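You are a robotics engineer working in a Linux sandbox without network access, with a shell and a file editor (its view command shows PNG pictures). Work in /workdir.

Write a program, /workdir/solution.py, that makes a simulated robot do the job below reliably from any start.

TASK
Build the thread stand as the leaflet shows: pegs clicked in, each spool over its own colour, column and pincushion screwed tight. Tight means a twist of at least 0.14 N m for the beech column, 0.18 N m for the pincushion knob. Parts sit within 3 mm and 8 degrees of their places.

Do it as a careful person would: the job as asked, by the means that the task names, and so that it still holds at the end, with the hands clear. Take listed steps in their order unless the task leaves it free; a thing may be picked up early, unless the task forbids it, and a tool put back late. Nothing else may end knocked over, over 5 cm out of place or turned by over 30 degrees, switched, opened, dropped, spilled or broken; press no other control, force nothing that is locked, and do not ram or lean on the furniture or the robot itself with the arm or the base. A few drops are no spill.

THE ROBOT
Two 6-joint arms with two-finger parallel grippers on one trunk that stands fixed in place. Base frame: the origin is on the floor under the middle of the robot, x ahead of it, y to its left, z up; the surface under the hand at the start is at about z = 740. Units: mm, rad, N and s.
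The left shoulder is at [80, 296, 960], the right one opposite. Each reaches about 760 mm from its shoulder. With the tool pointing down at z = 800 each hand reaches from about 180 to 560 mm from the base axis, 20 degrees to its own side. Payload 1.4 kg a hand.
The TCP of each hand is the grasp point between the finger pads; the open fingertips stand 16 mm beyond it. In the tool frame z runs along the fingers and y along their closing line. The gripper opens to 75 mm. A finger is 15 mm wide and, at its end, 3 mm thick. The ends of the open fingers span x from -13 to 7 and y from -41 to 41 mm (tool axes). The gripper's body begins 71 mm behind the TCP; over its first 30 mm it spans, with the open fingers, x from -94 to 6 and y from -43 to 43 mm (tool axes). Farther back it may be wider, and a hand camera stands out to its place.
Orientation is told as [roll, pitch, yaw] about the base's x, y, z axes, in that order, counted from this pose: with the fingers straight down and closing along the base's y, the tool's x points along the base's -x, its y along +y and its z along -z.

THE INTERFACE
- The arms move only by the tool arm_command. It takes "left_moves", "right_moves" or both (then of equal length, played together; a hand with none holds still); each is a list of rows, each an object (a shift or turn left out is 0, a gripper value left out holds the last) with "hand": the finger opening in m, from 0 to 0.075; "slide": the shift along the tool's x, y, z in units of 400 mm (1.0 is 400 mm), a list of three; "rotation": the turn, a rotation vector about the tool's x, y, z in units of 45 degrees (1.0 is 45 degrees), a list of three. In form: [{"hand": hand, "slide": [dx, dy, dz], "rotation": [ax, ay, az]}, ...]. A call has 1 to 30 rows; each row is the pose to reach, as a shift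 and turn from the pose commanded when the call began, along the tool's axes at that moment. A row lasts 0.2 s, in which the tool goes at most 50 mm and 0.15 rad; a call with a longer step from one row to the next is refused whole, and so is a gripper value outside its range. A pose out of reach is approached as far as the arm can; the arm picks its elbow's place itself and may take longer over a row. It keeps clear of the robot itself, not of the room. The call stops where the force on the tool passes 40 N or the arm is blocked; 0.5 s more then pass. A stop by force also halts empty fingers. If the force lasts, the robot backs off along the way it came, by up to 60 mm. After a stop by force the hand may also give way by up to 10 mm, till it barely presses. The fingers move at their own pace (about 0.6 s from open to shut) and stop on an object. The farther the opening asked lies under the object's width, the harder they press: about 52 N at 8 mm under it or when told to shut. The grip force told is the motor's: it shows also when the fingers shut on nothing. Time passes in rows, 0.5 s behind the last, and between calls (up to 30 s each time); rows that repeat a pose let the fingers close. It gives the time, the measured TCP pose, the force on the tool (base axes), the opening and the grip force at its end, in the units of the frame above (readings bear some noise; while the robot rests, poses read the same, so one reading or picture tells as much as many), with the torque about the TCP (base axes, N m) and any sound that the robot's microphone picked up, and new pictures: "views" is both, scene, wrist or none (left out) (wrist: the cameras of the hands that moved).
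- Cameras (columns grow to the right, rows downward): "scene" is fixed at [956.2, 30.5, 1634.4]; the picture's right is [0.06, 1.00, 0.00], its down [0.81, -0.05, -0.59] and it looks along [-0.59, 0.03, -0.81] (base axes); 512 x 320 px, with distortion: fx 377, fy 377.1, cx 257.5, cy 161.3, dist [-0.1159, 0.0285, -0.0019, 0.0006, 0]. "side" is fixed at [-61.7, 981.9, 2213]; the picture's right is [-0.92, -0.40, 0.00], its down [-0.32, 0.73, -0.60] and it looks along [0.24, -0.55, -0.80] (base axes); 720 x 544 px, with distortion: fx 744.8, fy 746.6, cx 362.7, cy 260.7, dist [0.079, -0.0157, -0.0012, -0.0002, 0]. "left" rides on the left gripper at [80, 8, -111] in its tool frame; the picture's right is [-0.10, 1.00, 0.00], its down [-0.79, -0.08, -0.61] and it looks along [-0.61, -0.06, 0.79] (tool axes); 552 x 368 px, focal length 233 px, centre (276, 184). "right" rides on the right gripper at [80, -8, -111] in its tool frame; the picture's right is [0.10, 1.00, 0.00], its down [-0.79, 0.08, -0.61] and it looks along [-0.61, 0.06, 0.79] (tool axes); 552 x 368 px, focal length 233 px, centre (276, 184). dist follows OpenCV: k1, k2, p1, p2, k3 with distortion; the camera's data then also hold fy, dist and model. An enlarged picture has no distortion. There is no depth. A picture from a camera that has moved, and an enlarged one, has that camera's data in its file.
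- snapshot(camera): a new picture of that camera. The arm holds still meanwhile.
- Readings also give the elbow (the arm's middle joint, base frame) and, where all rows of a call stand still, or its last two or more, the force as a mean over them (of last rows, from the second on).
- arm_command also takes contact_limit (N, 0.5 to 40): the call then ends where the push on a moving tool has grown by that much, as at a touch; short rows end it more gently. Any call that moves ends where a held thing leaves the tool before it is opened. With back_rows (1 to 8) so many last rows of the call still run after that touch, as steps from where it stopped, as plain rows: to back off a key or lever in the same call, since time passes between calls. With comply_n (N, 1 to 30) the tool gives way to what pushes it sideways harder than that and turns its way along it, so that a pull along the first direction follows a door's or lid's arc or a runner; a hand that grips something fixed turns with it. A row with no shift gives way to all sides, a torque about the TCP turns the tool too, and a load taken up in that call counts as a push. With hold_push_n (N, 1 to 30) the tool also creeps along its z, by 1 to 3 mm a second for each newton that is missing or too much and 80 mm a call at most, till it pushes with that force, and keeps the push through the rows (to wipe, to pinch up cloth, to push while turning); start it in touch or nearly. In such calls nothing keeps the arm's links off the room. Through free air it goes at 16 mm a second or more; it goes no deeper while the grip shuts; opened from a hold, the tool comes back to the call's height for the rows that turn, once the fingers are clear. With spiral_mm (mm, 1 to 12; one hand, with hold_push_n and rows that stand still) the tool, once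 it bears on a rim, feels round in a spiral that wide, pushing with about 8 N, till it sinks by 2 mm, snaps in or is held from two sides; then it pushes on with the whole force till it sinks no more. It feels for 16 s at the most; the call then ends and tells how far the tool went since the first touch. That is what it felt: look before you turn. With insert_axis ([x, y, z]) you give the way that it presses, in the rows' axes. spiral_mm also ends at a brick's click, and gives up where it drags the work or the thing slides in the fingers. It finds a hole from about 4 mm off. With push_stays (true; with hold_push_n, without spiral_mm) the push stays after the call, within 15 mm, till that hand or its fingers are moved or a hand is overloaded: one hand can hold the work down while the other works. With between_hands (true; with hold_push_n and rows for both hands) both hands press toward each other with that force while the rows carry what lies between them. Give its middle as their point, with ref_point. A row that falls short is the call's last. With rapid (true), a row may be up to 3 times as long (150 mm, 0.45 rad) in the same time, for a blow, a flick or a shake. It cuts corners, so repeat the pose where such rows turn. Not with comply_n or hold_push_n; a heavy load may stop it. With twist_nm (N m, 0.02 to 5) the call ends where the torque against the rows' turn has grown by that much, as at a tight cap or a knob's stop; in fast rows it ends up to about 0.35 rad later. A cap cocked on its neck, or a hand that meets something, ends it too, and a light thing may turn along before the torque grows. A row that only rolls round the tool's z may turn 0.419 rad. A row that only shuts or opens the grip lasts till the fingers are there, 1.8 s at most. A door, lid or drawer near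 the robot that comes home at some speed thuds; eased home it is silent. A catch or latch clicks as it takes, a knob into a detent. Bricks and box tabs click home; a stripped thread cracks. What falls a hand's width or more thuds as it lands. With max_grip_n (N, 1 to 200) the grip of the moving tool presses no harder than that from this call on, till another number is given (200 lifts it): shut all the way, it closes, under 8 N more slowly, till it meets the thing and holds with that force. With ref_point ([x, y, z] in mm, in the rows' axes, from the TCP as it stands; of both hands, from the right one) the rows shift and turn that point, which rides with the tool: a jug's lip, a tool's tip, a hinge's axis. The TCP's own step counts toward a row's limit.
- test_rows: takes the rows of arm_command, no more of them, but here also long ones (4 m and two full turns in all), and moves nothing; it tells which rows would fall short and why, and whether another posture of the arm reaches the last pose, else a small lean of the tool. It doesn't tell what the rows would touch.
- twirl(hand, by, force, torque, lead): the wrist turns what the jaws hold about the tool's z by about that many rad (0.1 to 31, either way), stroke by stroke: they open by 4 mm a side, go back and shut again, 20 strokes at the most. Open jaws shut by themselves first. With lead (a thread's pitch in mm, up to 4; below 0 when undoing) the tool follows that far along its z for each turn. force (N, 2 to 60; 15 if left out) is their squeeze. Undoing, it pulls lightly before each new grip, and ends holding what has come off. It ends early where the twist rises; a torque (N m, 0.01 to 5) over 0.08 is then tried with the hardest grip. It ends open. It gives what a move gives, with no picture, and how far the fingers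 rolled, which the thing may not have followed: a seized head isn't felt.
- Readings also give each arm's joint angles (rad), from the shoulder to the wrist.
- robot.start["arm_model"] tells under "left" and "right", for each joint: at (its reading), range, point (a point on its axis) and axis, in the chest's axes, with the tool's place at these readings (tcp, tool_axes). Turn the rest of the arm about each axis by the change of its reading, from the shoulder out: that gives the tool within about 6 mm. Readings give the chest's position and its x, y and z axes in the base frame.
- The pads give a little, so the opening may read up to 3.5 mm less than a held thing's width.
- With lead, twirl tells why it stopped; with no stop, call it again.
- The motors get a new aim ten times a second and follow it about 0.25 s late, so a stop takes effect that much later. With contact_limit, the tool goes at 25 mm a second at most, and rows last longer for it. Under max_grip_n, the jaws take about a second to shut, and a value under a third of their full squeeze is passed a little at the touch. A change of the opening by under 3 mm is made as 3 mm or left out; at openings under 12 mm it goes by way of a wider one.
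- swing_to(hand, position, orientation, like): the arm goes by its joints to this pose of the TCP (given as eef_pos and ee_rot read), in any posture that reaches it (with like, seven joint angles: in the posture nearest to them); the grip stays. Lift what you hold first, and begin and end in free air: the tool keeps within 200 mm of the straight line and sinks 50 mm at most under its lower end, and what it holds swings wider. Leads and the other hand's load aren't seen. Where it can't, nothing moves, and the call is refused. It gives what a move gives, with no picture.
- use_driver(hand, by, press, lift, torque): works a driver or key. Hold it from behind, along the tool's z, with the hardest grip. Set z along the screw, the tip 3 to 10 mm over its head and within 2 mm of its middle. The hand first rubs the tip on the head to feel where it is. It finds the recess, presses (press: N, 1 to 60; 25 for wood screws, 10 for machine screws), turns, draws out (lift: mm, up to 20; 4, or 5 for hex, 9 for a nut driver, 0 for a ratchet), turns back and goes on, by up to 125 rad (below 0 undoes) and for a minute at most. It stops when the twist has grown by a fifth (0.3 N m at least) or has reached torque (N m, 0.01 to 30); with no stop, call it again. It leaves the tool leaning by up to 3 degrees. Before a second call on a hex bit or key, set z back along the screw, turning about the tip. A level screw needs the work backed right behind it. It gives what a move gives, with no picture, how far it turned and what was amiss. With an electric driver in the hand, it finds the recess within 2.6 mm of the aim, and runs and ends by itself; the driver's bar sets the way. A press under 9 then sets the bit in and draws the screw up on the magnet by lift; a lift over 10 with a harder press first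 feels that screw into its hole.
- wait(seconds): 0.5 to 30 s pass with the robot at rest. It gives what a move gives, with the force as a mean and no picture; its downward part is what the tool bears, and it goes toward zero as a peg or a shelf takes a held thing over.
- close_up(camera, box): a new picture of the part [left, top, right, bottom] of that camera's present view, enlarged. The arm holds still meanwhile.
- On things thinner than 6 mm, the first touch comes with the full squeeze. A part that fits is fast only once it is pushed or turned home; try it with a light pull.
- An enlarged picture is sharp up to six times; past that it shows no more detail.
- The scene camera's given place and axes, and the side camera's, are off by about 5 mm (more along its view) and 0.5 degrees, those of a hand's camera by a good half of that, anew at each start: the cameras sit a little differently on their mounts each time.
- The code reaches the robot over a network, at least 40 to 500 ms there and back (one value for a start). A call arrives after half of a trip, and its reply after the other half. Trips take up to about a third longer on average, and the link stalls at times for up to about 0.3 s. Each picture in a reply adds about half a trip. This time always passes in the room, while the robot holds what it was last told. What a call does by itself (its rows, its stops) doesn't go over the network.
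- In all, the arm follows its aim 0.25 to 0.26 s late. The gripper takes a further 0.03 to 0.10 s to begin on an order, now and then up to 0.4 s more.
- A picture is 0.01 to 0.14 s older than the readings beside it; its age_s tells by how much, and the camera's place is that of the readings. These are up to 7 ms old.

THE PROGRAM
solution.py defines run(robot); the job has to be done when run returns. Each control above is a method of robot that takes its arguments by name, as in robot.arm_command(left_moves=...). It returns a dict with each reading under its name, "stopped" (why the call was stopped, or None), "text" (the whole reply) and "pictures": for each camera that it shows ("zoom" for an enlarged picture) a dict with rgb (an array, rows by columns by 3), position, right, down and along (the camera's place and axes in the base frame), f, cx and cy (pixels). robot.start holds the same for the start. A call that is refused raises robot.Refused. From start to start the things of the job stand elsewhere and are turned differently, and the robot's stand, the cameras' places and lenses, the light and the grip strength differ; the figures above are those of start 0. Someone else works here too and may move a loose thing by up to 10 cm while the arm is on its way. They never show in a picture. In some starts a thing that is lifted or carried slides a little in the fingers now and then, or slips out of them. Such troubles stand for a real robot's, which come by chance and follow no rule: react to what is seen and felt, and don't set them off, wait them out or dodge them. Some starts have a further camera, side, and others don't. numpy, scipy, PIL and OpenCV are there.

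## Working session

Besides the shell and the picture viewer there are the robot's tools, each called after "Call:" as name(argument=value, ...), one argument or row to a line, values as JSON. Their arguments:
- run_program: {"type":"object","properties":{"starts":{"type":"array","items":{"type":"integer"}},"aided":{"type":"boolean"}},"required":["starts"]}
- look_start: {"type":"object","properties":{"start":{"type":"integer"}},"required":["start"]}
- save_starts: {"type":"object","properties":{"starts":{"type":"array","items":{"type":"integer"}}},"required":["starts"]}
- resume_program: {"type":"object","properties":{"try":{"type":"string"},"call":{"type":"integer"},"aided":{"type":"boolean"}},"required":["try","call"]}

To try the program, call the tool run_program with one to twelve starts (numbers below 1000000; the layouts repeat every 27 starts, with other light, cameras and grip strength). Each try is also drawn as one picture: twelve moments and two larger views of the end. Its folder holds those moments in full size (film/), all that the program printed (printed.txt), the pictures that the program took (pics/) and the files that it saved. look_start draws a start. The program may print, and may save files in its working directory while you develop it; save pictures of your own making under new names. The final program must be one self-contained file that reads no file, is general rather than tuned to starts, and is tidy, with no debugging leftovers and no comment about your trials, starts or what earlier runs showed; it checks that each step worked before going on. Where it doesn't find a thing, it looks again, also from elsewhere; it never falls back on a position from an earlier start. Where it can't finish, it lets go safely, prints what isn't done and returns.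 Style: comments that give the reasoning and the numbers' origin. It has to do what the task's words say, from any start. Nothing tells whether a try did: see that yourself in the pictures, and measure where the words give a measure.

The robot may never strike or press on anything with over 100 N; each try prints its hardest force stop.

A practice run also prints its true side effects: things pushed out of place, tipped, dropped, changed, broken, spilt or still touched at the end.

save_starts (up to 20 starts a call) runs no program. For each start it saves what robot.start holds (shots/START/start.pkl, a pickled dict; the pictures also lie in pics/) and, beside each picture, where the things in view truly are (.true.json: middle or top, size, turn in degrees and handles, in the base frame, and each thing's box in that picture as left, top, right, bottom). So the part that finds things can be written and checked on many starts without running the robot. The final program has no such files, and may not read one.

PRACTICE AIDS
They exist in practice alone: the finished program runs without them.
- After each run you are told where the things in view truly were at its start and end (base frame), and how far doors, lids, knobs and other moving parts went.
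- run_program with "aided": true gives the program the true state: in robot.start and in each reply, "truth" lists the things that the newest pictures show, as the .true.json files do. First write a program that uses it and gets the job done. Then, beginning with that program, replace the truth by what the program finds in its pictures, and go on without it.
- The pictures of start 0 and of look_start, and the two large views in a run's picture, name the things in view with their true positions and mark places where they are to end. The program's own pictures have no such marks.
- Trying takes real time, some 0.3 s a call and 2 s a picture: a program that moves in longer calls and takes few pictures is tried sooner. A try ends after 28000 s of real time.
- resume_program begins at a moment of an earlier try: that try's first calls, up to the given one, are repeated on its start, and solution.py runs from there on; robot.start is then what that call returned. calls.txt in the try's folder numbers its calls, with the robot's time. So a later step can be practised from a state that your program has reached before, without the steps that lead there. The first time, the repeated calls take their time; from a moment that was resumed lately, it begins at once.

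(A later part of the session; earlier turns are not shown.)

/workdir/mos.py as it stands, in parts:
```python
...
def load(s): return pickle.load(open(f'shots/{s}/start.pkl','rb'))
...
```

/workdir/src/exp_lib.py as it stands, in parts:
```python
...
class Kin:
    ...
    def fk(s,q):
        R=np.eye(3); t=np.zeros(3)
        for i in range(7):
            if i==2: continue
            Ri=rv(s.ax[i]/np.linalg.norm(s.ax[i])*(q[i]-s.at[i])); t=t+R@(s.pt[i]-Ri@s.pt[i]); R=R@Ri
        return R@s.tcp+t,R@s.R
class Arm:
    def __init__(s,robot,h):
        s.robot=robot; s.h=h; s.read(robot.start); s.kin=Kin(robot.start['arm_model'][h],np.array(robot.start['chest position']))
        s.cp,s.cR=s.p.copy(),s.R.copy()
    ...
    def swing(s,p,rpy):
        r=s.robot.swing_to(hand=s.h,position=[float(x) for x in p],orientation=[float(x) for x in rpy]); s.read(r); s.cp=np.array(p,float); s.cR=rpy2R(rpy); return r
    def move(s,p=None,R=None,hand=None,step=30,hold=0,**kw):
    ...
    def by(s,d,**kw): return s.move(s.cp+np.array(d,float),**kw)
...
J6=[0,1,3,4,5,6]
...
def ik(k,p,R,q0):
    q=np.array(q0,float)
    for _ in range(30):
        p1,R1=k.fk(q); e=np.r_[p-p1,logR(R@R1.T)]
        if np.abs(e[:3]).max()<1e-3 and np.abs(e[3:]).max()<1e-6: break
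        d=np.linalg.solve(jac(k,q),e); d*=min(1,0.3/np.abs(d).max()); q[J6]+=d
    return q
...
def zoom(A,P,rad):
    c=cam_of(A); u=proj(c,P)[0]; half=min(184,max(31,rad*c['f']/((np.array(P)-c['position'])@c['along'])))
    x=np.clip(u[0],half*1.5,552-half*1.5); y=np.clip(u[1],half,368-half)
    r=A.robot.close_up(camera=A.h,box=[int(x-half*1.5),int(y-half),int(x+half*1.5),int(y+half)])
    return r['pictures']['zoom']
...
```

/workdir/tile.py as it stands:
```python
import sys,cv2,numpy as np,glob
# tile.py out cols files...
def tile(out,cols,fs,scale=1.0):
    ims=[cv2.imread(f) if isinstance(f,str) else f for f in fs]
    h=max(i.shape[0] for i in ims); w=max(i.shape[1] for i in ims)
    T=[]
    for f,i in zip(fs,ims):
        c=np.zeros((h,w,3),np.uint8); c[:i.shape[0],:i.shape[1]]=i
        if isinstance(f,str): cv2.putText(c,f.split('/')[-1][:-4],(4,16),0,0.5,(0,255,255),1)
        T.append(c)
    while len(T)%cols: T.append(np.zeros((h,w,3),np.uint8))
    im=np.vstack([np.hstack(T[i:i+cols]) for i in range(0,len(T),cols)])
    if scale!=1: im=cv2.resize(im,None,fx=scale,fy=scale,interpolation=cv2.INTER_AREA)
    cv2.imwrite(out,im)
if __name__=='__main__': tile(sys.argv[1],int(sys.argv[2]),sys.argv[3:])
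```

View /workdir/v/a.png

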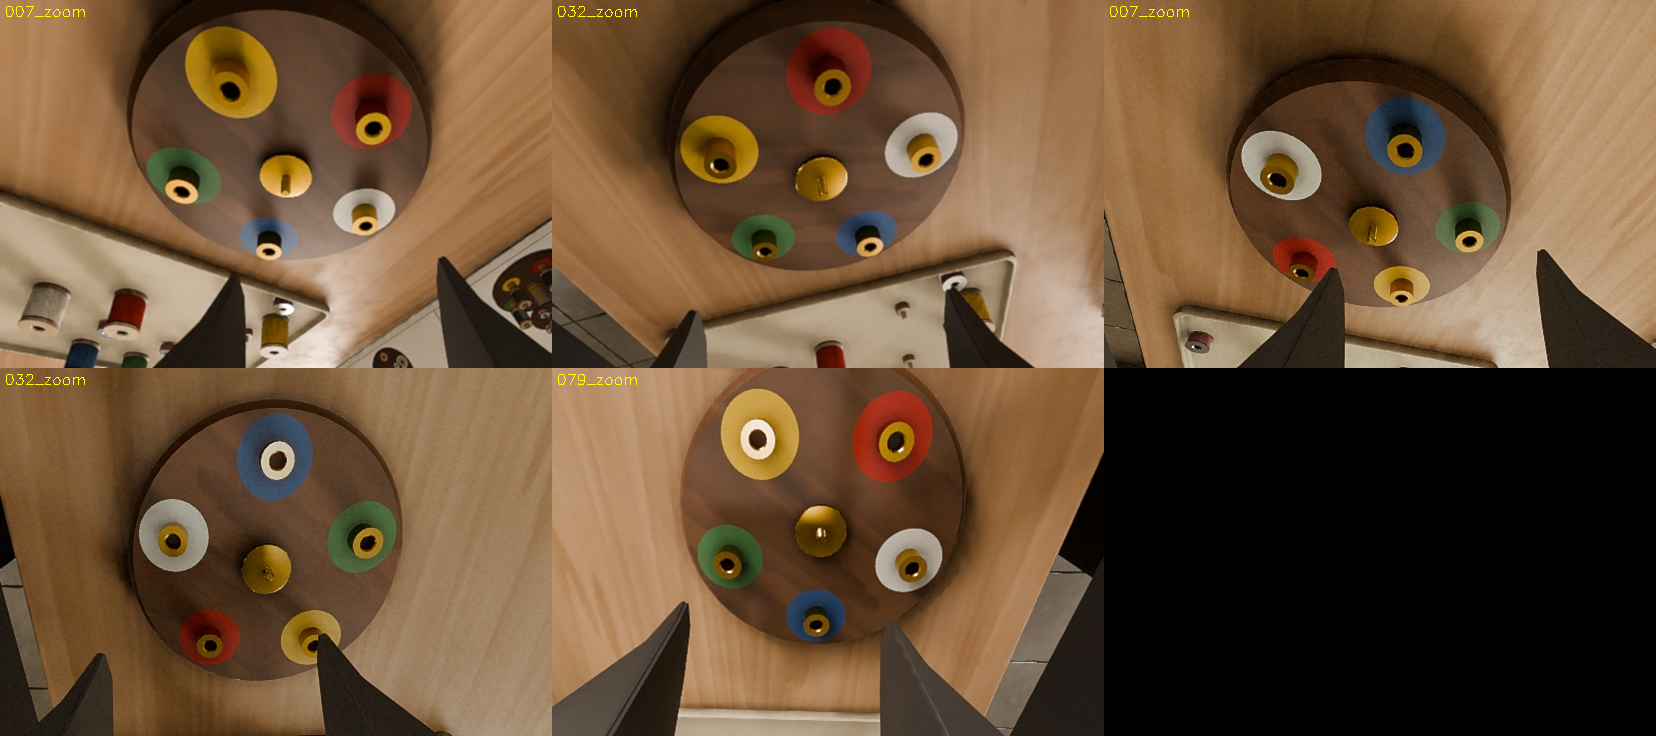

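```bash
cd /workdir; cat > src/vis0.py <<'E'
import numpy as np, cv2
from scipy.spatial.transform import Rotation as Rot
def rv(v): return Rot.from_rotvec(v).as_matrix()
def logR(R): return Rot.from_matrix(R).as_rotvec()
class View:
    def __init__(s,pic):
        s.rgb=np.asarray(pic['rgb']); s.C=np.array(pic['position'],float)
        u,_,vt=np.linalg.svd(np.array([pic['right'],pic['down'],pic['along']],float)); s.A=u@vt
        s.f=pic['f']; s.c=np.array([pic['cx'],pic['cy']])-0.5
        s.img=cv2.GaussianBlur(np.log(s.rgb.astype(np.float32)+25),(0,0),0.8)
        s.h,s.w=s.rgb.shape[:2]
    def px(s,P):
        d=(P-s.C)@s.A.T
        return d[...,:2]/d[...,2:]*s.f+s.c
    def at(s,uv,img=None):
        img=s.img if img is None else img
        uv=uv.astype(np.float32); sh=uv.shape[:-1]; uv=uv.reshape(sh[0],-1,2)
        return cv2.remap(img,uv[...,0],uv[...,1],cv2.INTER_LINEAR,borderMode=cv2.BORDER_REPLICATE).reshape(*sh,-1)
def hidden(P,c,cyl,eps=0.15):
    """P (n,3), c (3,) in the part's frame; cyl (m,5): x,y,r,z0,z1"""
    if len(cyl)==0: return np.zeros(len(P),bool)
    d=c-P; o=P[:,None,:2]-cyl[None,:,:2]
    a=(d[:,:2]**2).sum(1)[:,None]+1e-9; b=(o*d[:,None,:2]).sum(2); cc=(o**2).sum(2)-(cyl[:,2]-eps)**2
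    disc=b*b-a*cc; sq=np.sqrt(np.maximum(disc,0)); dz=d[:,2:]+1e-9
    ta=(cyl[:,3]+eps-P[:,2:])/dz; tb=(cyl[:,4]-eps-P[:,2:])/dz
    lo=np.maximum(np.maximum((-b-sq)/a,np.minimum(ta,tb)),0); hi=np.minimum(np.minimum((-b+sq)/a,np.maximum(ta,tb)),1)
    return ((disc>0)&(lo<hi)).any(1)
def edges(rings,sides,c,step):
    P=[];T=[];K=[]
    for k,(x,y,r,z) in enumerate(rings):
        n=max(10,int(2*np.pi*r/step)); a=(np.arange(n)+.5)*2*np.pi/n
        P.append(np.c_[x+r*np.cos(a),y+r*np.sin(a),np.full(n,z)]); T.append(np.c_[-np.sin(a),np.cos(a),np.zeros(n)]); K+= [k]*n
    for k,(x,y,r,z0,z1) in enumerate(sides):
        d=np.hypot(c[0]-x,c[1]-y)
        if d<r*1.2: continue
        n=max(2,int((z1-z0)/step*0.7)); z=z0+(np.arange(n)+.5)/n*(z1-z0)
        for sg in (1,-1):
            a=np.arctan2(c[1]-y,c[0]-x)+sg*np.arccos(r/d)
            P.append(np.c_[np.full(n,x+r*np.cos(a)),np.full(n,y+r*np.sin(a)),z]); T.append(np.tile([0,0,sg*1.],(n,1))); K+=[len(rings)+k]*n
    return np.vstack(P),np.vstack(T),np.array(K)
def profile(v,uv,n,W):
    t=np.arange(-W-1,W+1.01,1.0); tg=np.c_[-n[:,1],n[:,0]]
    I=sum(v.at(uv[:,None]+t[None,:,None]*n[:,None]+k*tg[:,None]) for k in (-2,0,2))/3
    g=(I[:,2:]-I[:,:-2])/2; m=g.mean(2,keepdims=True)
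    return np.sqrt((m[...,0])**2+4*((g-m)**2).mean(2))
def peaks(G):
    a,b,c=G[:,:-2],G[:,1:-1],G[:,2:]; ok=(b>a)&(b>=c)
    off=np.where(ok,0.5*(a-c)/np.minimum(a-2*b+c,-1e-9),0); W=(G.shape[1]-3)/2
    return np.arange(b.shape[1])-W+off,np.where(ok,b*b/(b*b+0.03**2),0)
def measure(v,model,R,t,W,step_px=5):
    c=R.T@(v.C-t); step=step_px*np.linalg.norm(c)/v.f
    P,T,K=edges(model['rings'],model['sides'],c,step)
    ok=~hidden(P,c,np.array(model['solid'],float))
    Pw=P@R.T+t; uv=v.px(Pw); d=v.px(Pw+0.05*T@R.T)-uv; d/=np.linalg.norm(d,axis=1,keepdims=True)+1e-12; n=np.c_[d[:,1],-d[:,0]]
    ok&=(uv>3).all(1)&(uv<[v.w-4,v.h-4]).all(1)
    P,K,uv,n=P[ok],K[ok],uv[ok],n[ok]
    pos,s=peaks(profile(v,uv,n,W))
    return P,K,uv,n,pos,s
def fit(v,model,R,t,Ws=(14,8,4,3),prior=None):
    R0_,t0=R.copy(),t.copy()
    for W in Ws:
        P,K,uv,n,pos,s=measure(v,model,R,t,W)
        for it,sig in enumerate(np.geomspace(W*0.6,max(W*0.2,0.6),5)):
            Q=P@R.T; cur=((v.px(Q+t)-uv)*n).sum(1)
            w=s*np.exp(-0.5*((pos-cur[:,None])/sig)**2); j=w.argmax(1); i=np.arange(len(j)); w=w[i,j]; e=pos[i,j]-cur
            d=(Q+t-v.C)@v.A.T; g=(np.c_[n,-(n*d[:,:2]).sum(1)/d[:,2]]*v.f/d[:,2:])@v.A
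            J=np.c_[g,np.cross(Q,g)]; H=(J*w[:,None]).T@J/4; b=(J*w[:,None]).T@e/4
            L=np.diag([1e-4]*3+[1.]*3) if prior is None else prior
            x=np.linalg.solve(H+L,b-L@np.r_[t-t0,logR(R@R0_.T)])
            t=t+x[:3]; R=rv(x[3:])@R
    return R,t,dict(score=w.mean(),rms=np.sqrt((w*e*e).sum()/w.sum()),K=K,e=e,w=w,uv=uv,n=n,P=P,cov=np.linalg.inv(H+L))
def draw(v,model,R,t,im=None,col=(0,255,0),S=2):
    if im is None: im=cv2.resize(v.rgb[...,::-1],None,fx=S,fy=S,interpolation=cv2.INTER_CUBIC)
    P,K,uv,n,pos,s=measure(v,model,R,t,3,4)
    for u in uv: cv2.circle(im,tuple(np.round((u+.5)*S-.5).astype(int)),0,col,-1)
    return im
def base_model(g):
    Rp,rd,rs,hs,rh,rc,hc,H,rt=g[:9]
    xy=[(Rp*np.cos(a),Rp*np.sin(a)) for a in np.arange(5)*2*np.pi/5]
    rings=[(0,0,rt,0),(0,0,rc,hc)]+[(x,y,r,z) for x,y in xy for r,z in ((rd,0),(rs,hs),(rh,hs))]+[(0,0,90,-H)]
    sides=[(x,y,rs,0,hs) for x,y in xy]
    solid=[(0,0,rt,-H,0),(0,0,rc,0,hc),(0,0,3,0,20)]+[(x,y,rs,0,hs) for x,y in xy]
    return dict(rings=rings,sides=sides,solid=solid)
E
cat > a1.py <<'E'
import sys,pickle; sys.path.insert(0,'src')
from vis0 import *
D=pickle.load(open('runs/006_start12/log.pkl','rb')); l=D['log'][29]
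import glob
for i,l in enumerate(D['log']):
    pass
l=D['log'][29]; v=View(l['pic'])
cv2.imwrite('v/a.png',cv2.resize(v.rgb[...,::-1],None,fx=2,fy=2,interpolation=cv2.INTER_CUBIC))
# rectified top view
g=np.stack(np.meshgrid(np.arange(-130,130,.4),np.arange(-130,130,.4)),-1); P=np.concatenate([g+D['B'][:2],np.full(g.shape[:2]+(1,),760)],-1)
im=v.at(v.px(P),v.rgb); cv2.imwrite('v/a.png',im[::-1,:,::-1])
E
python3 a1.py
```

```text
(no output)
```

View /workdir/v/a.png

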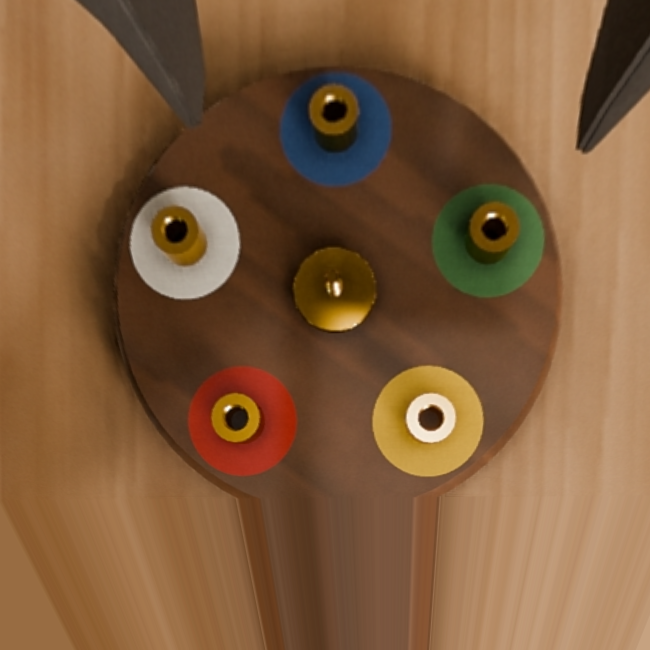

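```bash
cd /workdir; cat > a2.py <<'E'
import sys,pickle; sys.path.insert(0,'src')
from vis0 import *
from tile import tile
import glob,json
from scipy.optimize import least_squares
np.set_printoptions(linewidth=200,suppress=True,precision=2)
D=pickle.load(open('runs/006_start12/log.pkl','rb'))
g=np.array([64,22,9,12,4.5,16,2,20,88.5])
def coarse(v,m,R,t):
    c=R.T@(v.C-t); P,T,K=edges(m['rings'],m['sides'],c,4); ok=~hidden(P,c,np.array(m['solid'],float)); P,T=P[ok],T[ok]
    im=cv2.GaussianBlur(v.img,(0,0),2); gx=cv2.Sobel(im,-1,1,0); gy=cv2.Sobel(im,-1,0,1)
    G=np.dstack([(gx*gx).sum(2),(gx*gy).sum(2),(gy*gy).sum(2)]); G/= (G[...,0]+G[...,2]+0.1)[...,None]; G=cv2.GaussianBlur(G,(0,0),2)
    best=None
    o=np.stack(np.meshgrid(np.arange(-36,37,2.),np.arange(-36,37,2.),[-8,0,8]),-1).reshape(-1,3)
    Pw=P@R.T+t; uv=v.px(Pw); d=v.px(Pw+0.05*T@R.T)-uv; d/=np.linalg.norm(d,axis=1,keepdims=True); n=np.c_[d[:,1],-d[:,0]]
    S=v.at(v.px(Pw[None]+o[:,None]),G); s=(S[...,0]*(n[:,0]**2-.5)+2*S[...,1]*n[:,0]*n[:,1]+S[...,2]*(n[:,1]**2-.5)).mean(1)
    return t+o[s.argmax()]
res=[]
for l in D['log']:
    v=View(l['pic']); R=rv([0,0,np.radians(-126)]); t=np.r_[D['B'][:2],760.]
    m=base_model(g); t=coarse(v,m,R,t); R,t,inf=fit(v,m,R,t); res.append([v,R,t,inf])
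for it in range(4):
    # geometry: per ring radial/height offsets by joint linear solve
    m=base_model(g); rows=[]
    H=np.zeros((9,9)); b=np.zeros(9)
    for r in res:
        v,R,t,_=r; R,t,inf=fit(v,m,R,t,(6,3,3)); r[1:]=R,t,inf
        P,K,n,w,e=inf['P'],inf['K'],inf['n'],inf['w'],inf['e']
        E=np.array([q[:4] for q in m['rings']]+[q[:4] for q in m['sides']],float); rad=(P[:,:2]-E[K,:2])/E[K,2:3]
        Q=P@R.T; d=(Q+t-v.C)@v.A.T; gg=(np.c_[n,-(n*d[:,:2]).sum(1)/d[:,2]]*v.f/d[:,2:])@v.A
        Jp=np.c_[gg,np.cross(Q,gg)]; Jg=[]
        for k in range(9):
            g2=g.copy(); g2[k]+=1; m2=base_model(g2); dE=np.array([q[:4] for q in m2['rings']]+[q[:4] for q in m2['sides']],float)-E
            dP=np.c_[dE[K,:2]+dE[K,2:3]*rad,dE[K,3]]; Jg.append(((dP@R.T)*gg).sum(1))
        Jg=np.array(Jg).T; sw=np.sqrt(w)[:,None]; Jp=Jp*sw; Jg=Jg*sw; ee=e*sw[:,0]
        Jg-=Jp@np.linalg.lstsq(Jp,Jg,rcond=None)[0]; H+=Jg.T@Jg; b+=Jg.T@ee
    H[0,0]+=1e12; g=g+np.linalg.solve(H,b); print(g,np.mean([r[3]['score'] for r in res]),np.mean([r[3]['rms'] for r in res]))
out=[]
for l,(v,R,t,inf) in zip(D['log'],res):
    print(l['h'][0],l['q'],'t',t-np.r_[D['B'][:2],760],'rot',np.degrees(logR(R@rv([0,0,np.radians(-126)]).T)),round(inf['score'],2))
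    out.append((R,t))
pickle.dump(out,open('v/fit12.pkl','wb'))
tile('v/a.png',1,[draw(res[i][0],base_model(g),*res[i][1:3]) for i in (29,)])
E
python3 a2.py
```

```text
[64.   22.18  9.06 12.4   4.34 16.15  2.79 20.08 88.63] 0.6690671889694559 0.37746760901163884
[64.   22.22  9.1  12.53  4.23 16.26  3.18 20.23 88.68] 0.7295851010163751 0.3195541926348506
[64.   22.23  9.11 12.56  4.17 16.3   3.34 20.36 88.7 ] 0.7411683526574183 0.3089640209910294
[64.   22.24  9.12 12.57  4.13 16.32  3.39 20.48 88.71] 0.7443461683902997 0.3052714828191817
l [0.9  0.29 0.   2.   0.49 1.67 0.06] t [  1.58 -32.18  13.39] rot [-4.74 -2.79  1.47] 0.73
l [ 0.74  0.29  0.    1.87  0.67  1.49 -0.29] t [  5.49 -30.6    9.73] rot [-4.13 -2.99  1.5 ] 0.72
l [0.85 0.52 0.   1.5  1.01 1.69 0.64] t [  4.2  -29.01   2.8 ] rot [-3.91 -2.76  1.21] 0.82
l [ 0.8   0.74  0.    1.12  1.26  1.53 -0.17] t [  0.76 -28.99  -1.51] rot [-3.95 -2.57  1.31] 0.79
l [0.87 0.59 0.   1.48 0.95 1.58 0.57] t [  3.5  -29.21   4.63] rot [-4.26 -2.92  1.34] 0.78
l [0.91 0.69 0.   1.12 1.31 1.61 0.12] t [  0.86 -31.41  -0.86] rot [-4.2  -2.51  0.97] 0.81
l [0.71 0.52 0.   1.48 1.17 1.58 0.92] t [ 10.7  -24.5    2.17] rot [-3.49 -3.39  1.57] 0.78
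l [0.86 0.47 0.   1.47 1.12 1.52 0.05] t [  4.51 -34.69   4.87] rot [-4.55 -2.75  1.13] 0.79
l [0.89 0.41 0.   1.78 0.75 1.75 0.48] t [  4.13 -30.82   9.16] rot [-4.48 -3.01  1.37] 0.71
l [ 0.64  0.23  0.    1.73  1.02  1.27 -1.26] t [  4.96 -28.62   7.43] rot [-3.35 -2.91  1.37] 0.74
l [ 1.    0.54  0.    1.35  1.2   1.59 -0.46] t [ -3.34 -33.58   1.94] rot [-4.57 -2.14  1.23] 0.76
l [ 1.03  0.54  0.    1.35  1.2   1.61 -0.4 ] t [ -3.32 -34.71   1.99] rot [-4.84 -2.07  1.21] 0.75
l [ 0.85  0.49  0.    1.37  1.23  1.49 -0.9 ] t [  0.04 -31.33   3.66] rot [-4.25 -2.3   1.4 ] 0.75
l [ 0.76  0.2   0.    1.71  1.14  1.38 -1.3 ] t [  4.43 -31.67   8.22] rot [-4.04 -2.76  1.39] 0.74
l [0.83 0.65 0.   1.13 1.31 1.5  0.38] t [  4.13 -30.15  -1.22] rot [-3.91 -2.61  1.15] 0.79
l [ 0.76  0.57  0.    1.55  0.97  1.26 -1.22] t [ -2.32 -26.99   5.17] rot [-4.03 -2.76  1.45] 0.73
l [0.71 0.6  0.   1.36 1.11 1.46 0.33] t [  6.05 -25.3   -0.67] rot [-3.21 -2.96  1.55] 0.81
l [ 0.9   0.66  0.    1.16  1.29  1.52 -0.15] t [ -0.41 -31.43  -0.41] rot [-4.16 -2.47  1.03] 0.79
l [0.93 0.62 0.   1.18 1.3  1.61 0.46] t [  4.62 -32.53   1.79] rot [-4.38 -2.58  1.22] 0.8
l [ 0.9   0.57  0.    1.54  0.89  1.62 -0.35] t [ -0.16 -30.77   5.4 ] rot [-4.75 -2.65  1.45] 0.71
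l [ 0.98  0.63  0.    1.37  1.09  1.61 -0.49] t [ -6.15 -31.42   1.54] rot [-4.7  -2.06  1.04] 0.78
l [ 0.94  0.61  0.    1.4   1.09  1.57 -0.87] t [ -5.35 -29.65   3.22] rot [-4.72 -2.02  1.37] 0.75
r [ 0.84  0.09  0.    1.94  0.8   1.53 -0.21] t [ 8.62 18.47  4.97] rot [ 2.35 -1.96 -0.19] 0.68
r [0.85 0.77 0.   1.16 1.2  1.59 0.34] t [ 0.54 12.05 -1.89] rot [ 1.77 -1.83  0.15] 0.79
r [0.78 0.24 0.   1.64 1.1  1.59 0.38] t [ 9.91 16.36  1.04] rot [ 2.1  -2.14 -0.33] 0.72
r [ 0.77  0.35  0.    1.5   1.16  1.43 -0.74] t [ 7.85 17.63 -0.77] rot [ 2.14 -1.81 -0.14] 0.69
r [0.82 0.62 0.   1.4  1.11 1.69 1.06] t [ 0.73 12.16 -1.08] rot [ 1.56 -1.81  0.09] 0.81
r [ 0.96  0.58  0.    1.31  1.27  1.58 -0.61] t [ 2.16 17.66 -0.24] rot [ 2.68 -1.59  0.29] 0.71
r [ 0.95  0.57  0.    1.46  1.15  1.5  -1.1 ] t [ 3.04 16.67 -0.06] rot [ 2.81 -1.72 -0.14] 0.67
r [ 0.91  0.67  0.    1.25  1.17  1.6  -0.58] t [ 3.8  13.46 -1.51] rot [ 2.23 -1.94 -0.28] 0.73
r [0.79 0.51 0.   1.31 1.29 1.64 0.41] t [ 6.81 12.19 -1.3 ] rot [ 1.77 -2.11 -0.26] 0.74
r [ 0.92  0.52  0.    1.35  1.21  1.59 -0.57] t [ 3.69 20.05 -1.85] rot [ 2.7  -1.77  0.28] 0.71
r [ 0.83  0.69  0.    1.18  1.25  1.49 -0.06] t [ 3.08 12.97 -2.77] rot [ 2.21 -1.7  -0.23] 0.78
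r [ 0.91  0.64  0.    1.44  1.07  1.47 -0.56] t [ 1.66 17.02  1.1 ] rot [ 2.64 -1.86  0.21] 0.69
r [0.9  0.15 0.   2.11 0.49 1.73 0.49] t [ 5.41 16.36  6.75] rot [ 2.3  -2.18 -0.23] 0.68
r [ 0.86  0.38  0.    1.7   0.93  1.4  -0.76] t [ 3.86 17.82  1.37] rot [ 2.32 -1.61  0.07] 0.71
r [0.93 0.65 0.   1.25 1.2  1.63 0.21] t [ 2.61 14.31 -1.3 ] rot [ 1.94 -1.7   0.11] 0.79
r [ 0.77  0.62  0.    1.24  1.26  1.56 -0.22] t [ 4.44 14.37 -0.81] rot [ 2.03 -1.92 -0.03] 0.69
r [ 0.85  0.52  0.    1.58  0.95  1.44 -0.58] t [ 3.17 17.45  1.65] rot [ 2.4  -1.89  0.21] 0.66
r [ 0.85  0.76  0.    1.19  1.18  1.52 -0.3 ] t [ 0.75 13.32 -2.03] rot [ 2.06 -1.83  0.14] 0.74
r [1.   0.46 0.   1.75 0.75 1.91 0.99] t [ 2.13 15.15  4.27] rot [ 2.57 -1.95 -0.03] 0.75
r [ 1.01  0.63  0.    1.44  1.02  1.67 -0.38] t [ 0.33 16.07  0.18] rot [ 2.51 -1.4   0.31] 0.77
r [0.73 0.33 0.   1.78 0.89 1.61 0.65] t [ 6.52 14.1   2.43] rot [ 1.98 -2.15 -0.32] 0.69
r [ 0.77  0.31  0.    1.64  1.12  1.35 -0.83] t [ 5.27 18.64  1.61] rot [ 2.02 -1.85  0.18] 0.68
```

View /workdir/v/a.png

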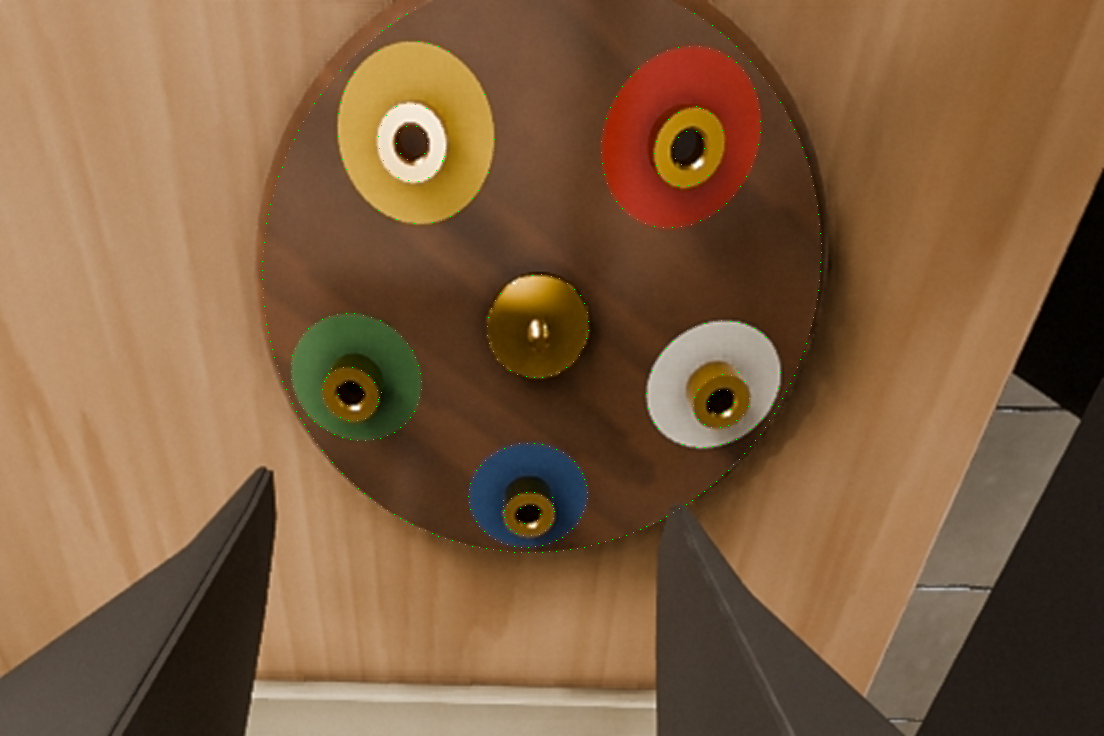

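```bash
cd /workdir; cat > a3.py <<'E'
import sys,pickle; sys.path.insert(0,'src')
from vis0 import *
from exp_lib import *
from scipy.optimize import least_squares
np.set_printoptions(linewidth=200,suppress=True,precision=2)
D=pickle.load(open('runs/006_start12/log.pkl','rb')); F=pickle.load(open('v/fit12.pkl','rb'))
def grav(k,q):
    # torque of a unit mass at TCP-ish (gripper), and at the wrist, about each joint
    out=[]
    R=np.eye(3); t=np.zeros(3); P=[];A=[]
    for i in J6:
        P.append(R@k.pt[i]+t); A.append(R@k.ax[i])
        Ri=rv(k.ax[i]/np.linalg.norm(k.ax[i])*(q[i]-k.at[i])); t=t+R@(k.pt[i]-Ri@k.pt[i]); R=R@Ri
    p,Rt=k.fk(q); m=[(0.9,p+Rt@[-35,0,-110],5),(0.4,P[4],3),(0.4,P[3],2),(0.5,(P[2]+P[3])/2,2),(1.0,(P[1]+P[2])/2,1)]
    return np.array([sum(mm*np.cross(c-P[j],[0,0,-9.81e-3])@A[j] for mm,c,last in m if last>=j) for j in range(6)])
for h in ('left','right'):
    k=Kin(D['model'][h],np.array(D['start']['chest position']))
    S=[]
    for l,(R,t) in zip(D['log'],F):
        if l['h']!=h: continue
        v=View(l['pic']); q=ik(k,l['p'],l['R'],l['q'])
        S.append(dict(q=q,g=grav(k,q),s=np.sign(l['q']-l['qprev'])[J6],Rc=v.A@R,tc=v.A@(t-v.C),mC=l['R'].T@(v.C-l['p']),mA=v.A@l['R']))
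    print('mount scatter',np.std([s['mC'] for s in S],0),np.mean([s['mC'] for s in S],0))
    mC=np.mean([s['mC'] for s in S],0); mA=Rot.from_matrix([s['mA'] for s in S]).mean().as_matrix()
    print('grav',np.mean([s['g'] for s in S],0),np.std([s['g'] for s in S],0))
    def res(x,use,full=False):
        off,kg,bl,dm,dr,db,sc,gs=x[:6],x[6:12],x[12:18],x[18:21],x[21:24],x[24:28],x[28],x[29:35]
        r=[]
        for s in S:
            q=s['q'].copy(); q[J6]+=off+('g' in use)*kg*s['g']+('b' in use)*bl*s['s']+('s' in use)*gs*np.tanh(s['g']/0.1)
            p,R=k.fk(q); C=p+R@(mC+dm); A=rv(dr)@mA@R.T
            tb=C+A.T@s['tc']*(1+sc); Rb=A.T@s['Rc']
            r.append(np.r_[tb-np.r_[D['B'][:2],760]-db[:3],np.degrees(logR(Rb@rv([0,0,np.radians(-126)+db[3]]).T))])
        r=np.array(r)
        if full: return r
        return np.r_[(r/[.5,.5,.5,.15,.15,.15]).ravel(),off/.05,kg/.03,bl/.01,dm/2.5,dr/.005,db/[.4,.4,.3,.006],sc/.02,gs/0.01]
    for use in ('','g','gb','gbs'):
        x=least_squares(res,np.zeros(35),args=(use,),x_scale='jac').x; r=res(x,use,True)
        print(h,use,'rms',r.std(0),'\n off',np.degrees(x[:6]),'kg',np.degrees(x[6:12]),'bl',np.degrees(x[12:18]),'\n mount',x[18:21],np.degrees(x[21:24]),'base',x[24:28],'scale',round(x[28],4),'gs',np.degrees(x[29:]))
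E
python3 a3.py
```

```text
mount scatter [0.16 0.21 0.17] [  78.76    7.66 -111.38]
grav [0.   8.38 4.94 0.22 0.   0.  ] [0.   0.87 0.08 0.13 0.05 0.  ]
left  rms [1.16 1.55 1.36 0.17 0.22 0.21] 
 off [-1.77  1.48  0.08  2.98  0.66 -1.51] kg [-0.  0. -0. -0. -0. -0.] bl [-0.  0. -0. -0.  0. -0.] 
 mount [-0.77  1.69 -1.28] [-0.4   0.1   0.12] base [-3.05  3.05 -0.12  0.03] scale -0.0273 gs [0. 0. 0. 0. 0. 0.]
left g rms [0.94 1.25 0.99 0.25 0.19 0.22] 
 off [-1.82  4.02  2.84  3.56  0.62 -1.38] kg [ 0.   -0.22 -0.84  0.77 -3.16 -0.8 ] bl [ 0.  0.  0.  0. -0. -0.] 
 mount [ 0.08  1.4  -1.8 ] [-0.35  0.05  0.07] base [-1.31  0.97 -0.09  0.03] scale -0.0208 gs [0. 0. 0. 0. 0. 0.]
left gb rms [0.69 0.71 0.79 0.22 0.14 0.16] 
 off [-1.82  3.38 -3.43  3.78  0.57 -1.52] kg [-0.   -0.1   0.33  0.59 -2.31 -0.86] bl [-0.18 -0.12  0.03 -0.12 -0.07 -0.05] 
 mount [ 0.82  1.02 -1.42] [-0.32  0.    0.02] base [-1.    0.65 -0.04  0.03] scale -0.0246 gs [0. 0. 0. 0. 0. 0.]
left gbs rms [0.7  0.68 0.79 0.22 0.14 0.16] 
 off [-1.82  3.36 -2.94  3.44  0.56 -1.56] kg [ 0.   -0.11  0.26  0.31 -0.79 -0.54] bl [-0.19 -0.12  0.03 -0.12 -0.07 -0.05] 
 mount [ 0.74  1.06 -1.56] [-0.32 -0.01  0.01] base [-0.96  0.63 -0.03  0.03] scale -0.0252 gs [-0.    0.13 -0.12  0.38 -0.18 -0.6 ]
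mount scatter [0.19 0.18 0.21] [  78.98   -7.31 -111.32]
grav [ 0.    8.23  4.93  0.21 -0.01 -0.  ] [0.   1.09 0.11 0.14 0.04 0.  ]
right  rms [1.08 1.16 0.89 0.18 0.19 0.21] 
 off [-1.23  0.74  0.99  0.82  0.11 -0.96] kg [ 0.  0. -0. -0. -0.  0.] bl [ 0.  0.  0.  0. -0.  0.] 
 mount [-3.8   1.88 -2.07] [-0.36 -0.27 -0.14] base [-1.71 -1.88  0.16 -0.  ] scale -0.0305 gs [0. 0. 0. 0. 0. 0.]
right g rms [1.06 1.1  0.62 0.19 0.13 0.21] 
 off [-1.2   2.09  3.3   1.46  0.17 -0.88] kg [ 0.   -0.12 -0.71  0.88 -0.53  0.15] bl [-0.  0.  0. -0. -0.  0.] 
 mount [-2.77  1.79 -0.68] [-0.3  -0.31 -0.17] base [-0.67 -0.68  0.06 -0.  ] scale -0.026 gs [0. 0. 0. 0. 0. 0.]
right gb rms [0.5  0.66 0.45 0.15 0.09 0.08] 
 off [-1.15  1.63  0.48  1.77  0.21 -0.61] kg [-0.   -0.04 -0.19  0.63 -0.21  0.14] bl [-0.17 -0.07  0.03 -0.07 -0.11 -0.07] 
 mount [-2.75  1.65  0.09] [-0.14 -0.3  -0.17] base [-0.53 -0.46  0.07 -0.01] scale -0.0272 gs [0. 0. 0. 0. 0. 0.]
right gbs rms [0.48 0.65 0.45 0.15 0.1  0.08] 
 off [-1.15  1.58  0.55  1.67  0.21 -0.6 ] kg [-0.   -0.04 -0.2   0.53  0.11  0.09] bl [-0.17 -0.07  0.03 -0.07 -0.11 -0.07] 
 mount [-2.76  1.67  0.02] [-0.14 -0.3  -0.17] base [-0.53 -0.45  0.07 -0.01] scale -0.0272 gs [ 0.    0.06  0.02  0.13 -0.04  0.1 ]
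```

```bash
cd /workdir
cat > src/e4.py <<'E'
np.set_printoptions(linewidth=220,suppress=True,precision=1)
def run(robot):
    A=Arm(robot,'right'); O=Arm(robot,'left')
    def rec(tag):
        qc=ik(A.kin,A.cp,A.cR,A.q)
        print(f'{tag:8s}',A.r['clock'],'e',((qc-A.q)[J6]*1000).round().astype(int),'p',A.p,'p-c',A.p-A.cp,'F',A.F,'M',(A.M*100).round(),A.r['stopped'])
    O.swing([250,420,960],[0,0,0])
    # parts on the right tray
    for P,rad in (([380,-353,764],30),([339,-299,750],22),([373,-247,750],22)):
        A.swing(np.array(P)+[-0,0,85],[0,0,0]); zoom(A,P,rad)
    A.swing([400,-300,900],[0,0,0]); robot.snapshot(camera='right')
    A.swing([440,-130,900],[0,0,0.4])
    A.move([455,-110,800],hold=2); rec('hover')
    for w in (75,40,20,0):
        A.move(hand=w,hold=3); print('w',A.w,A.r['right_grip_force']); robot.close_up(camera='right',box=[276-120,184-70,276+120,184+90])
    robot.snapshot(camera='right')
    robot.close_up(camera='right',box=[276-60,184-50,276+60,184+30])
    A.move([455,-110,770],hold=2); rec('low')
    for i in range(16):
        A.by([0,0,-3],hold=1); rec('dn')
        if A.F[2]>30: break
    robot.snapshot(camera='side')
    for i in range(12):
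        A.by([0,0,4],hold=1); rec('up')
    A.move([455,-110,790],hold=2); rec('low')
    r=A.by([0,0,-50],step=4,contact_limit=6); rec('touch'); print(r['text'].split('left_eef')[0])
    A.move(hold=3); rec('still')
    A.by([0,0,40],hold=3); rec('up40')
    A.swing([455,-110,790],[0,0,0.4]); A.move(hold=3); rec('swing')
    r=A.move(hold=15,hold_push_n=10); rec('push10'); print(r['text'].split('left_eef')[0])
    A.move(hold=3); rec('still')
    r=A.move(hold=15,hold_push_n=25); rec('push25')
    A.move(hold=3); rec('still')
    A.by([0,0,40],hold=3); rec('up40')
    A.swing([455,-110,790],[0,0,0.4]); A.move(hold=3); rec('swing')
E
cat src/exp_lib.py src/e4.py > solution.py
```

```text
(no output)
```

Call:
run_program(
  starts=[12],
)

```text
start 12: the program ran to its end; ended at 79 s after 64 calls; force stops 0; side effects: none; picture: runs/007_start12/film.png
truly, at the start (base frame, mm): thread stand base middle [321.0, -3.0, 760.0], turned -36.0 degrees; cotton spool middle [280.0, -239.0, 764.0], turned -87.0 degrees; cotton spool middle [325.0, -196.0, 764.0], turned -28.0 degrees; cotton spool middle [380.0, -353.0, 764.0], turned -167.0 degrees; cotton spool middle [471.0, -300.0, 764.0], turned -60.0 degrees; cotton spool middle [319.0, -359.0, 764.0], turned 41.0 degrees; bobbin shelf middle [479.0, 259.0, 757.0], turned -70.0 degrees; pink bobbin middle [209.0, -212.0, 750.0], turned 175.0 degrees; pink bobbin middle [339.0, -299.0, 750.0], turned -127.0 degrees; pink bobbin middle [373.0, -247.0, 750.0], turned -168.0 degrees; beech column middle [493.0, 389.0, 796.0], turned -90.0 degrees; spool peg middle [293.0, 393.0, 780.0], turned -90.0 degrees; spool peg middle [294.0, 308.0, 780.0], turned -90.0 degrees; spool peg middle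 [294.0, 223.0, 780.0], turned -90.0 degrees; spool peg middle [373.0, 353.0, 780.0], turned -90.0 degrees; spool peg middle [374.0, 263.0, 780.0], turned -90.0 degrees
truly, at the end (base frame, mm): thread stand base middle [321.0, -3.0, 760.0], turned -36.0 degrees; cotton spool middle [280.0, -239.0, 764.0], turned -87.0 degrees; cotton spool middle [325.0, -196.0, 764.0], turned -28.0 degrees; cotton spool middle [380.0, -353.0, 764.0], turned -167.0 degrees; cotton spool middle [471.0, -300.0, 764.0], turned -60.0 degrees; cotton spool middle [319.0, -359.0, 764.0], turned 41.0 degrees; bobbin shelf middle [479.0, 259.0, 757.0], turned -70.0 degrees; pink bobbin middle [209.0, -212.0, 750.0], turned 175.0 degrees; pink bobbin middle [339.0, -299.0, 750.0], turned -127.0 degrees; pink bobbin middle [373.0, -247.0, 750.0], turned -168.0 degrees; beech column middle [493.0, 389.0, 796.0], turned -90.0 degrees; spool peg middle [293.0, 393.0, 780.0], turned -90.0 degrees; spool peg middle [294.0, 308.0, 780.0], turned -90.0 degrees; spool peg middle [294.0, 223.0, 780.0], turned -90.0 degrees; spool peg middle [373.0, 353.0, 780.0], turned -90.0 degrees; spool peg middle [374.0, 263.0, 780.0], turned -90.0 degrees
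up       46.5 e [ 8 19 11 -8  4 13] p [ 461.9 -110.3  756.8] p-c [ 6.9 -0.3 10.8] F [-0.8 -0.7  4.4] M [12. -7.  8.] None
up       47.6 e [ 8 13  9  0  4 13] p [ 461.7 -110.5  757.1] p-c [ 6.7 -0.5  7.1] F [ 0.8 -1.3  4.1] M [ 8. -7.  8.] None
up       48.7 e [ 8  6  7  8  4 13] p [ 461.4 -110.6  757.4] p-c [ 6.4 -0.6  3.4] F [1.9 0.1 2.2] M [ 10. -12.  12.] None
up       49.9 e [ 8 -1  6 17  4 13] p [ 461.2 -110.7  757.8] p-c [ 6.2 -0.7 -0.2] F [3.3 0.7 0.1] M [  1. -13.   9.] None
up       51.0 e [ 8 -7  3 27  4 13] p [ 461.6 -110.8  758.2] p-c [ 6.6 -0.8 -3.8] F [3.  1.  0.8] M [  3. -12.  13.] None
up       52.1 e [  8 -14   0  35   4  13] p [ 461.6 -110.7  758.5] p-c [ 6.6 -0.7 -7.5] F [ 5.2  0.7 -1.3] M [ 15. -10.  11.] None
up       53.3 e [  8 -21  -4  46   4  13] p [ 461.2 -110.8  758.7] p-c [  6.2  -0.8 -11.3] F [ 4.6  0.7 -3.2] M [ 9. -8. 15.] None
low      54.6 e [  8 -38 -22  20   4  13] p [ 447.9 -116.9  769. ] p-c [ -7.1  -6.9 -21. ] F [ 2.9  0.5 -4.7] M [  5. -12.  11.] None
touch    57.7 e [  9  43  21 -52   5  14] p [ 459.7 -112.2  764.3] p-c [ 4.7 -2.2 24.3] F [ 3.9  2.5 -0.8] M [-2.  1. -2.] stopped in row 12 (right hand): the force on the tool changed by as much as was asked; the commanded pose now lies on the row's line, as far along as the tool got
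clock: 57.7

still    59.2 e [  9  43  21 -52   5  14] p [ 459.4 -112.3  764.4] p-c [ 4.4 -2.3 24.4] F [ 0.9  0.6 -0.3] M [ 6. -5. -2.] None
up40     61.0 e [  9  -2  13 -45   5  14] p [ 450.1 -116.4  784. ] p-c [-4.9 -6.4  4. ] F [-0.1 -0.2 -3.9] M [  4. -10.   1.] None
swing    63.5 e [  8 -19   1 -12   4  13] p [ 451.  -115.9  782.8] p-c [-4.  -5.9 -7.2] F [ 1.1 -1.2 -1.7] M [-1.  3.  8.] None
push10   67.5 e [  8 -59 -25 105   4  13] p [ 461.8 -110.2  755.5] p-c [  6.8  -0.2 -34.5] F [-1.8 -2.4  9. ] M [-3. 17. 10.] None
clock: 67.5

still    69.1 e [  8 -59 -25 105   4  13] p [ 461.8 -110.2  755.4] p-c [  6.8  -0.2 -34.6] F [-1.2 -1.5  9.4] M [ 3. 18. 10.] None
push25   73.0 e [  6 -85   6  84   4  11] p [ 461.7 -109.8  752. ] p-c [  6.7   0.2 -38. ] F [-9.3 -5.6 25.9] M [ 7. -3.  6.] None
still    74.6 e [  6 -85   6  84   4  11] p [ 461.7 -109.8  752. ] p-c [  6.7   0.2 -38. ] F [-8.4 -5.7 25.3] M [13. -2.  6.] None
up40     76.4 e [   8 -119  -77  211    4   11] p [ 462.  -110.   755.1] p-c [  7.    0.  -74.9] F [ 9.8  4.3 13.1] M [-11.  12.  10.] None
swing    79.0 e [  8 -39  -4  16   4  13] p [ 452.1 -115.2  771.9] p-c [ -2.9  -5.2 -18.1] F [ 4.3  0.6 -4.7] M [ 7. -8. 13.] None
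```

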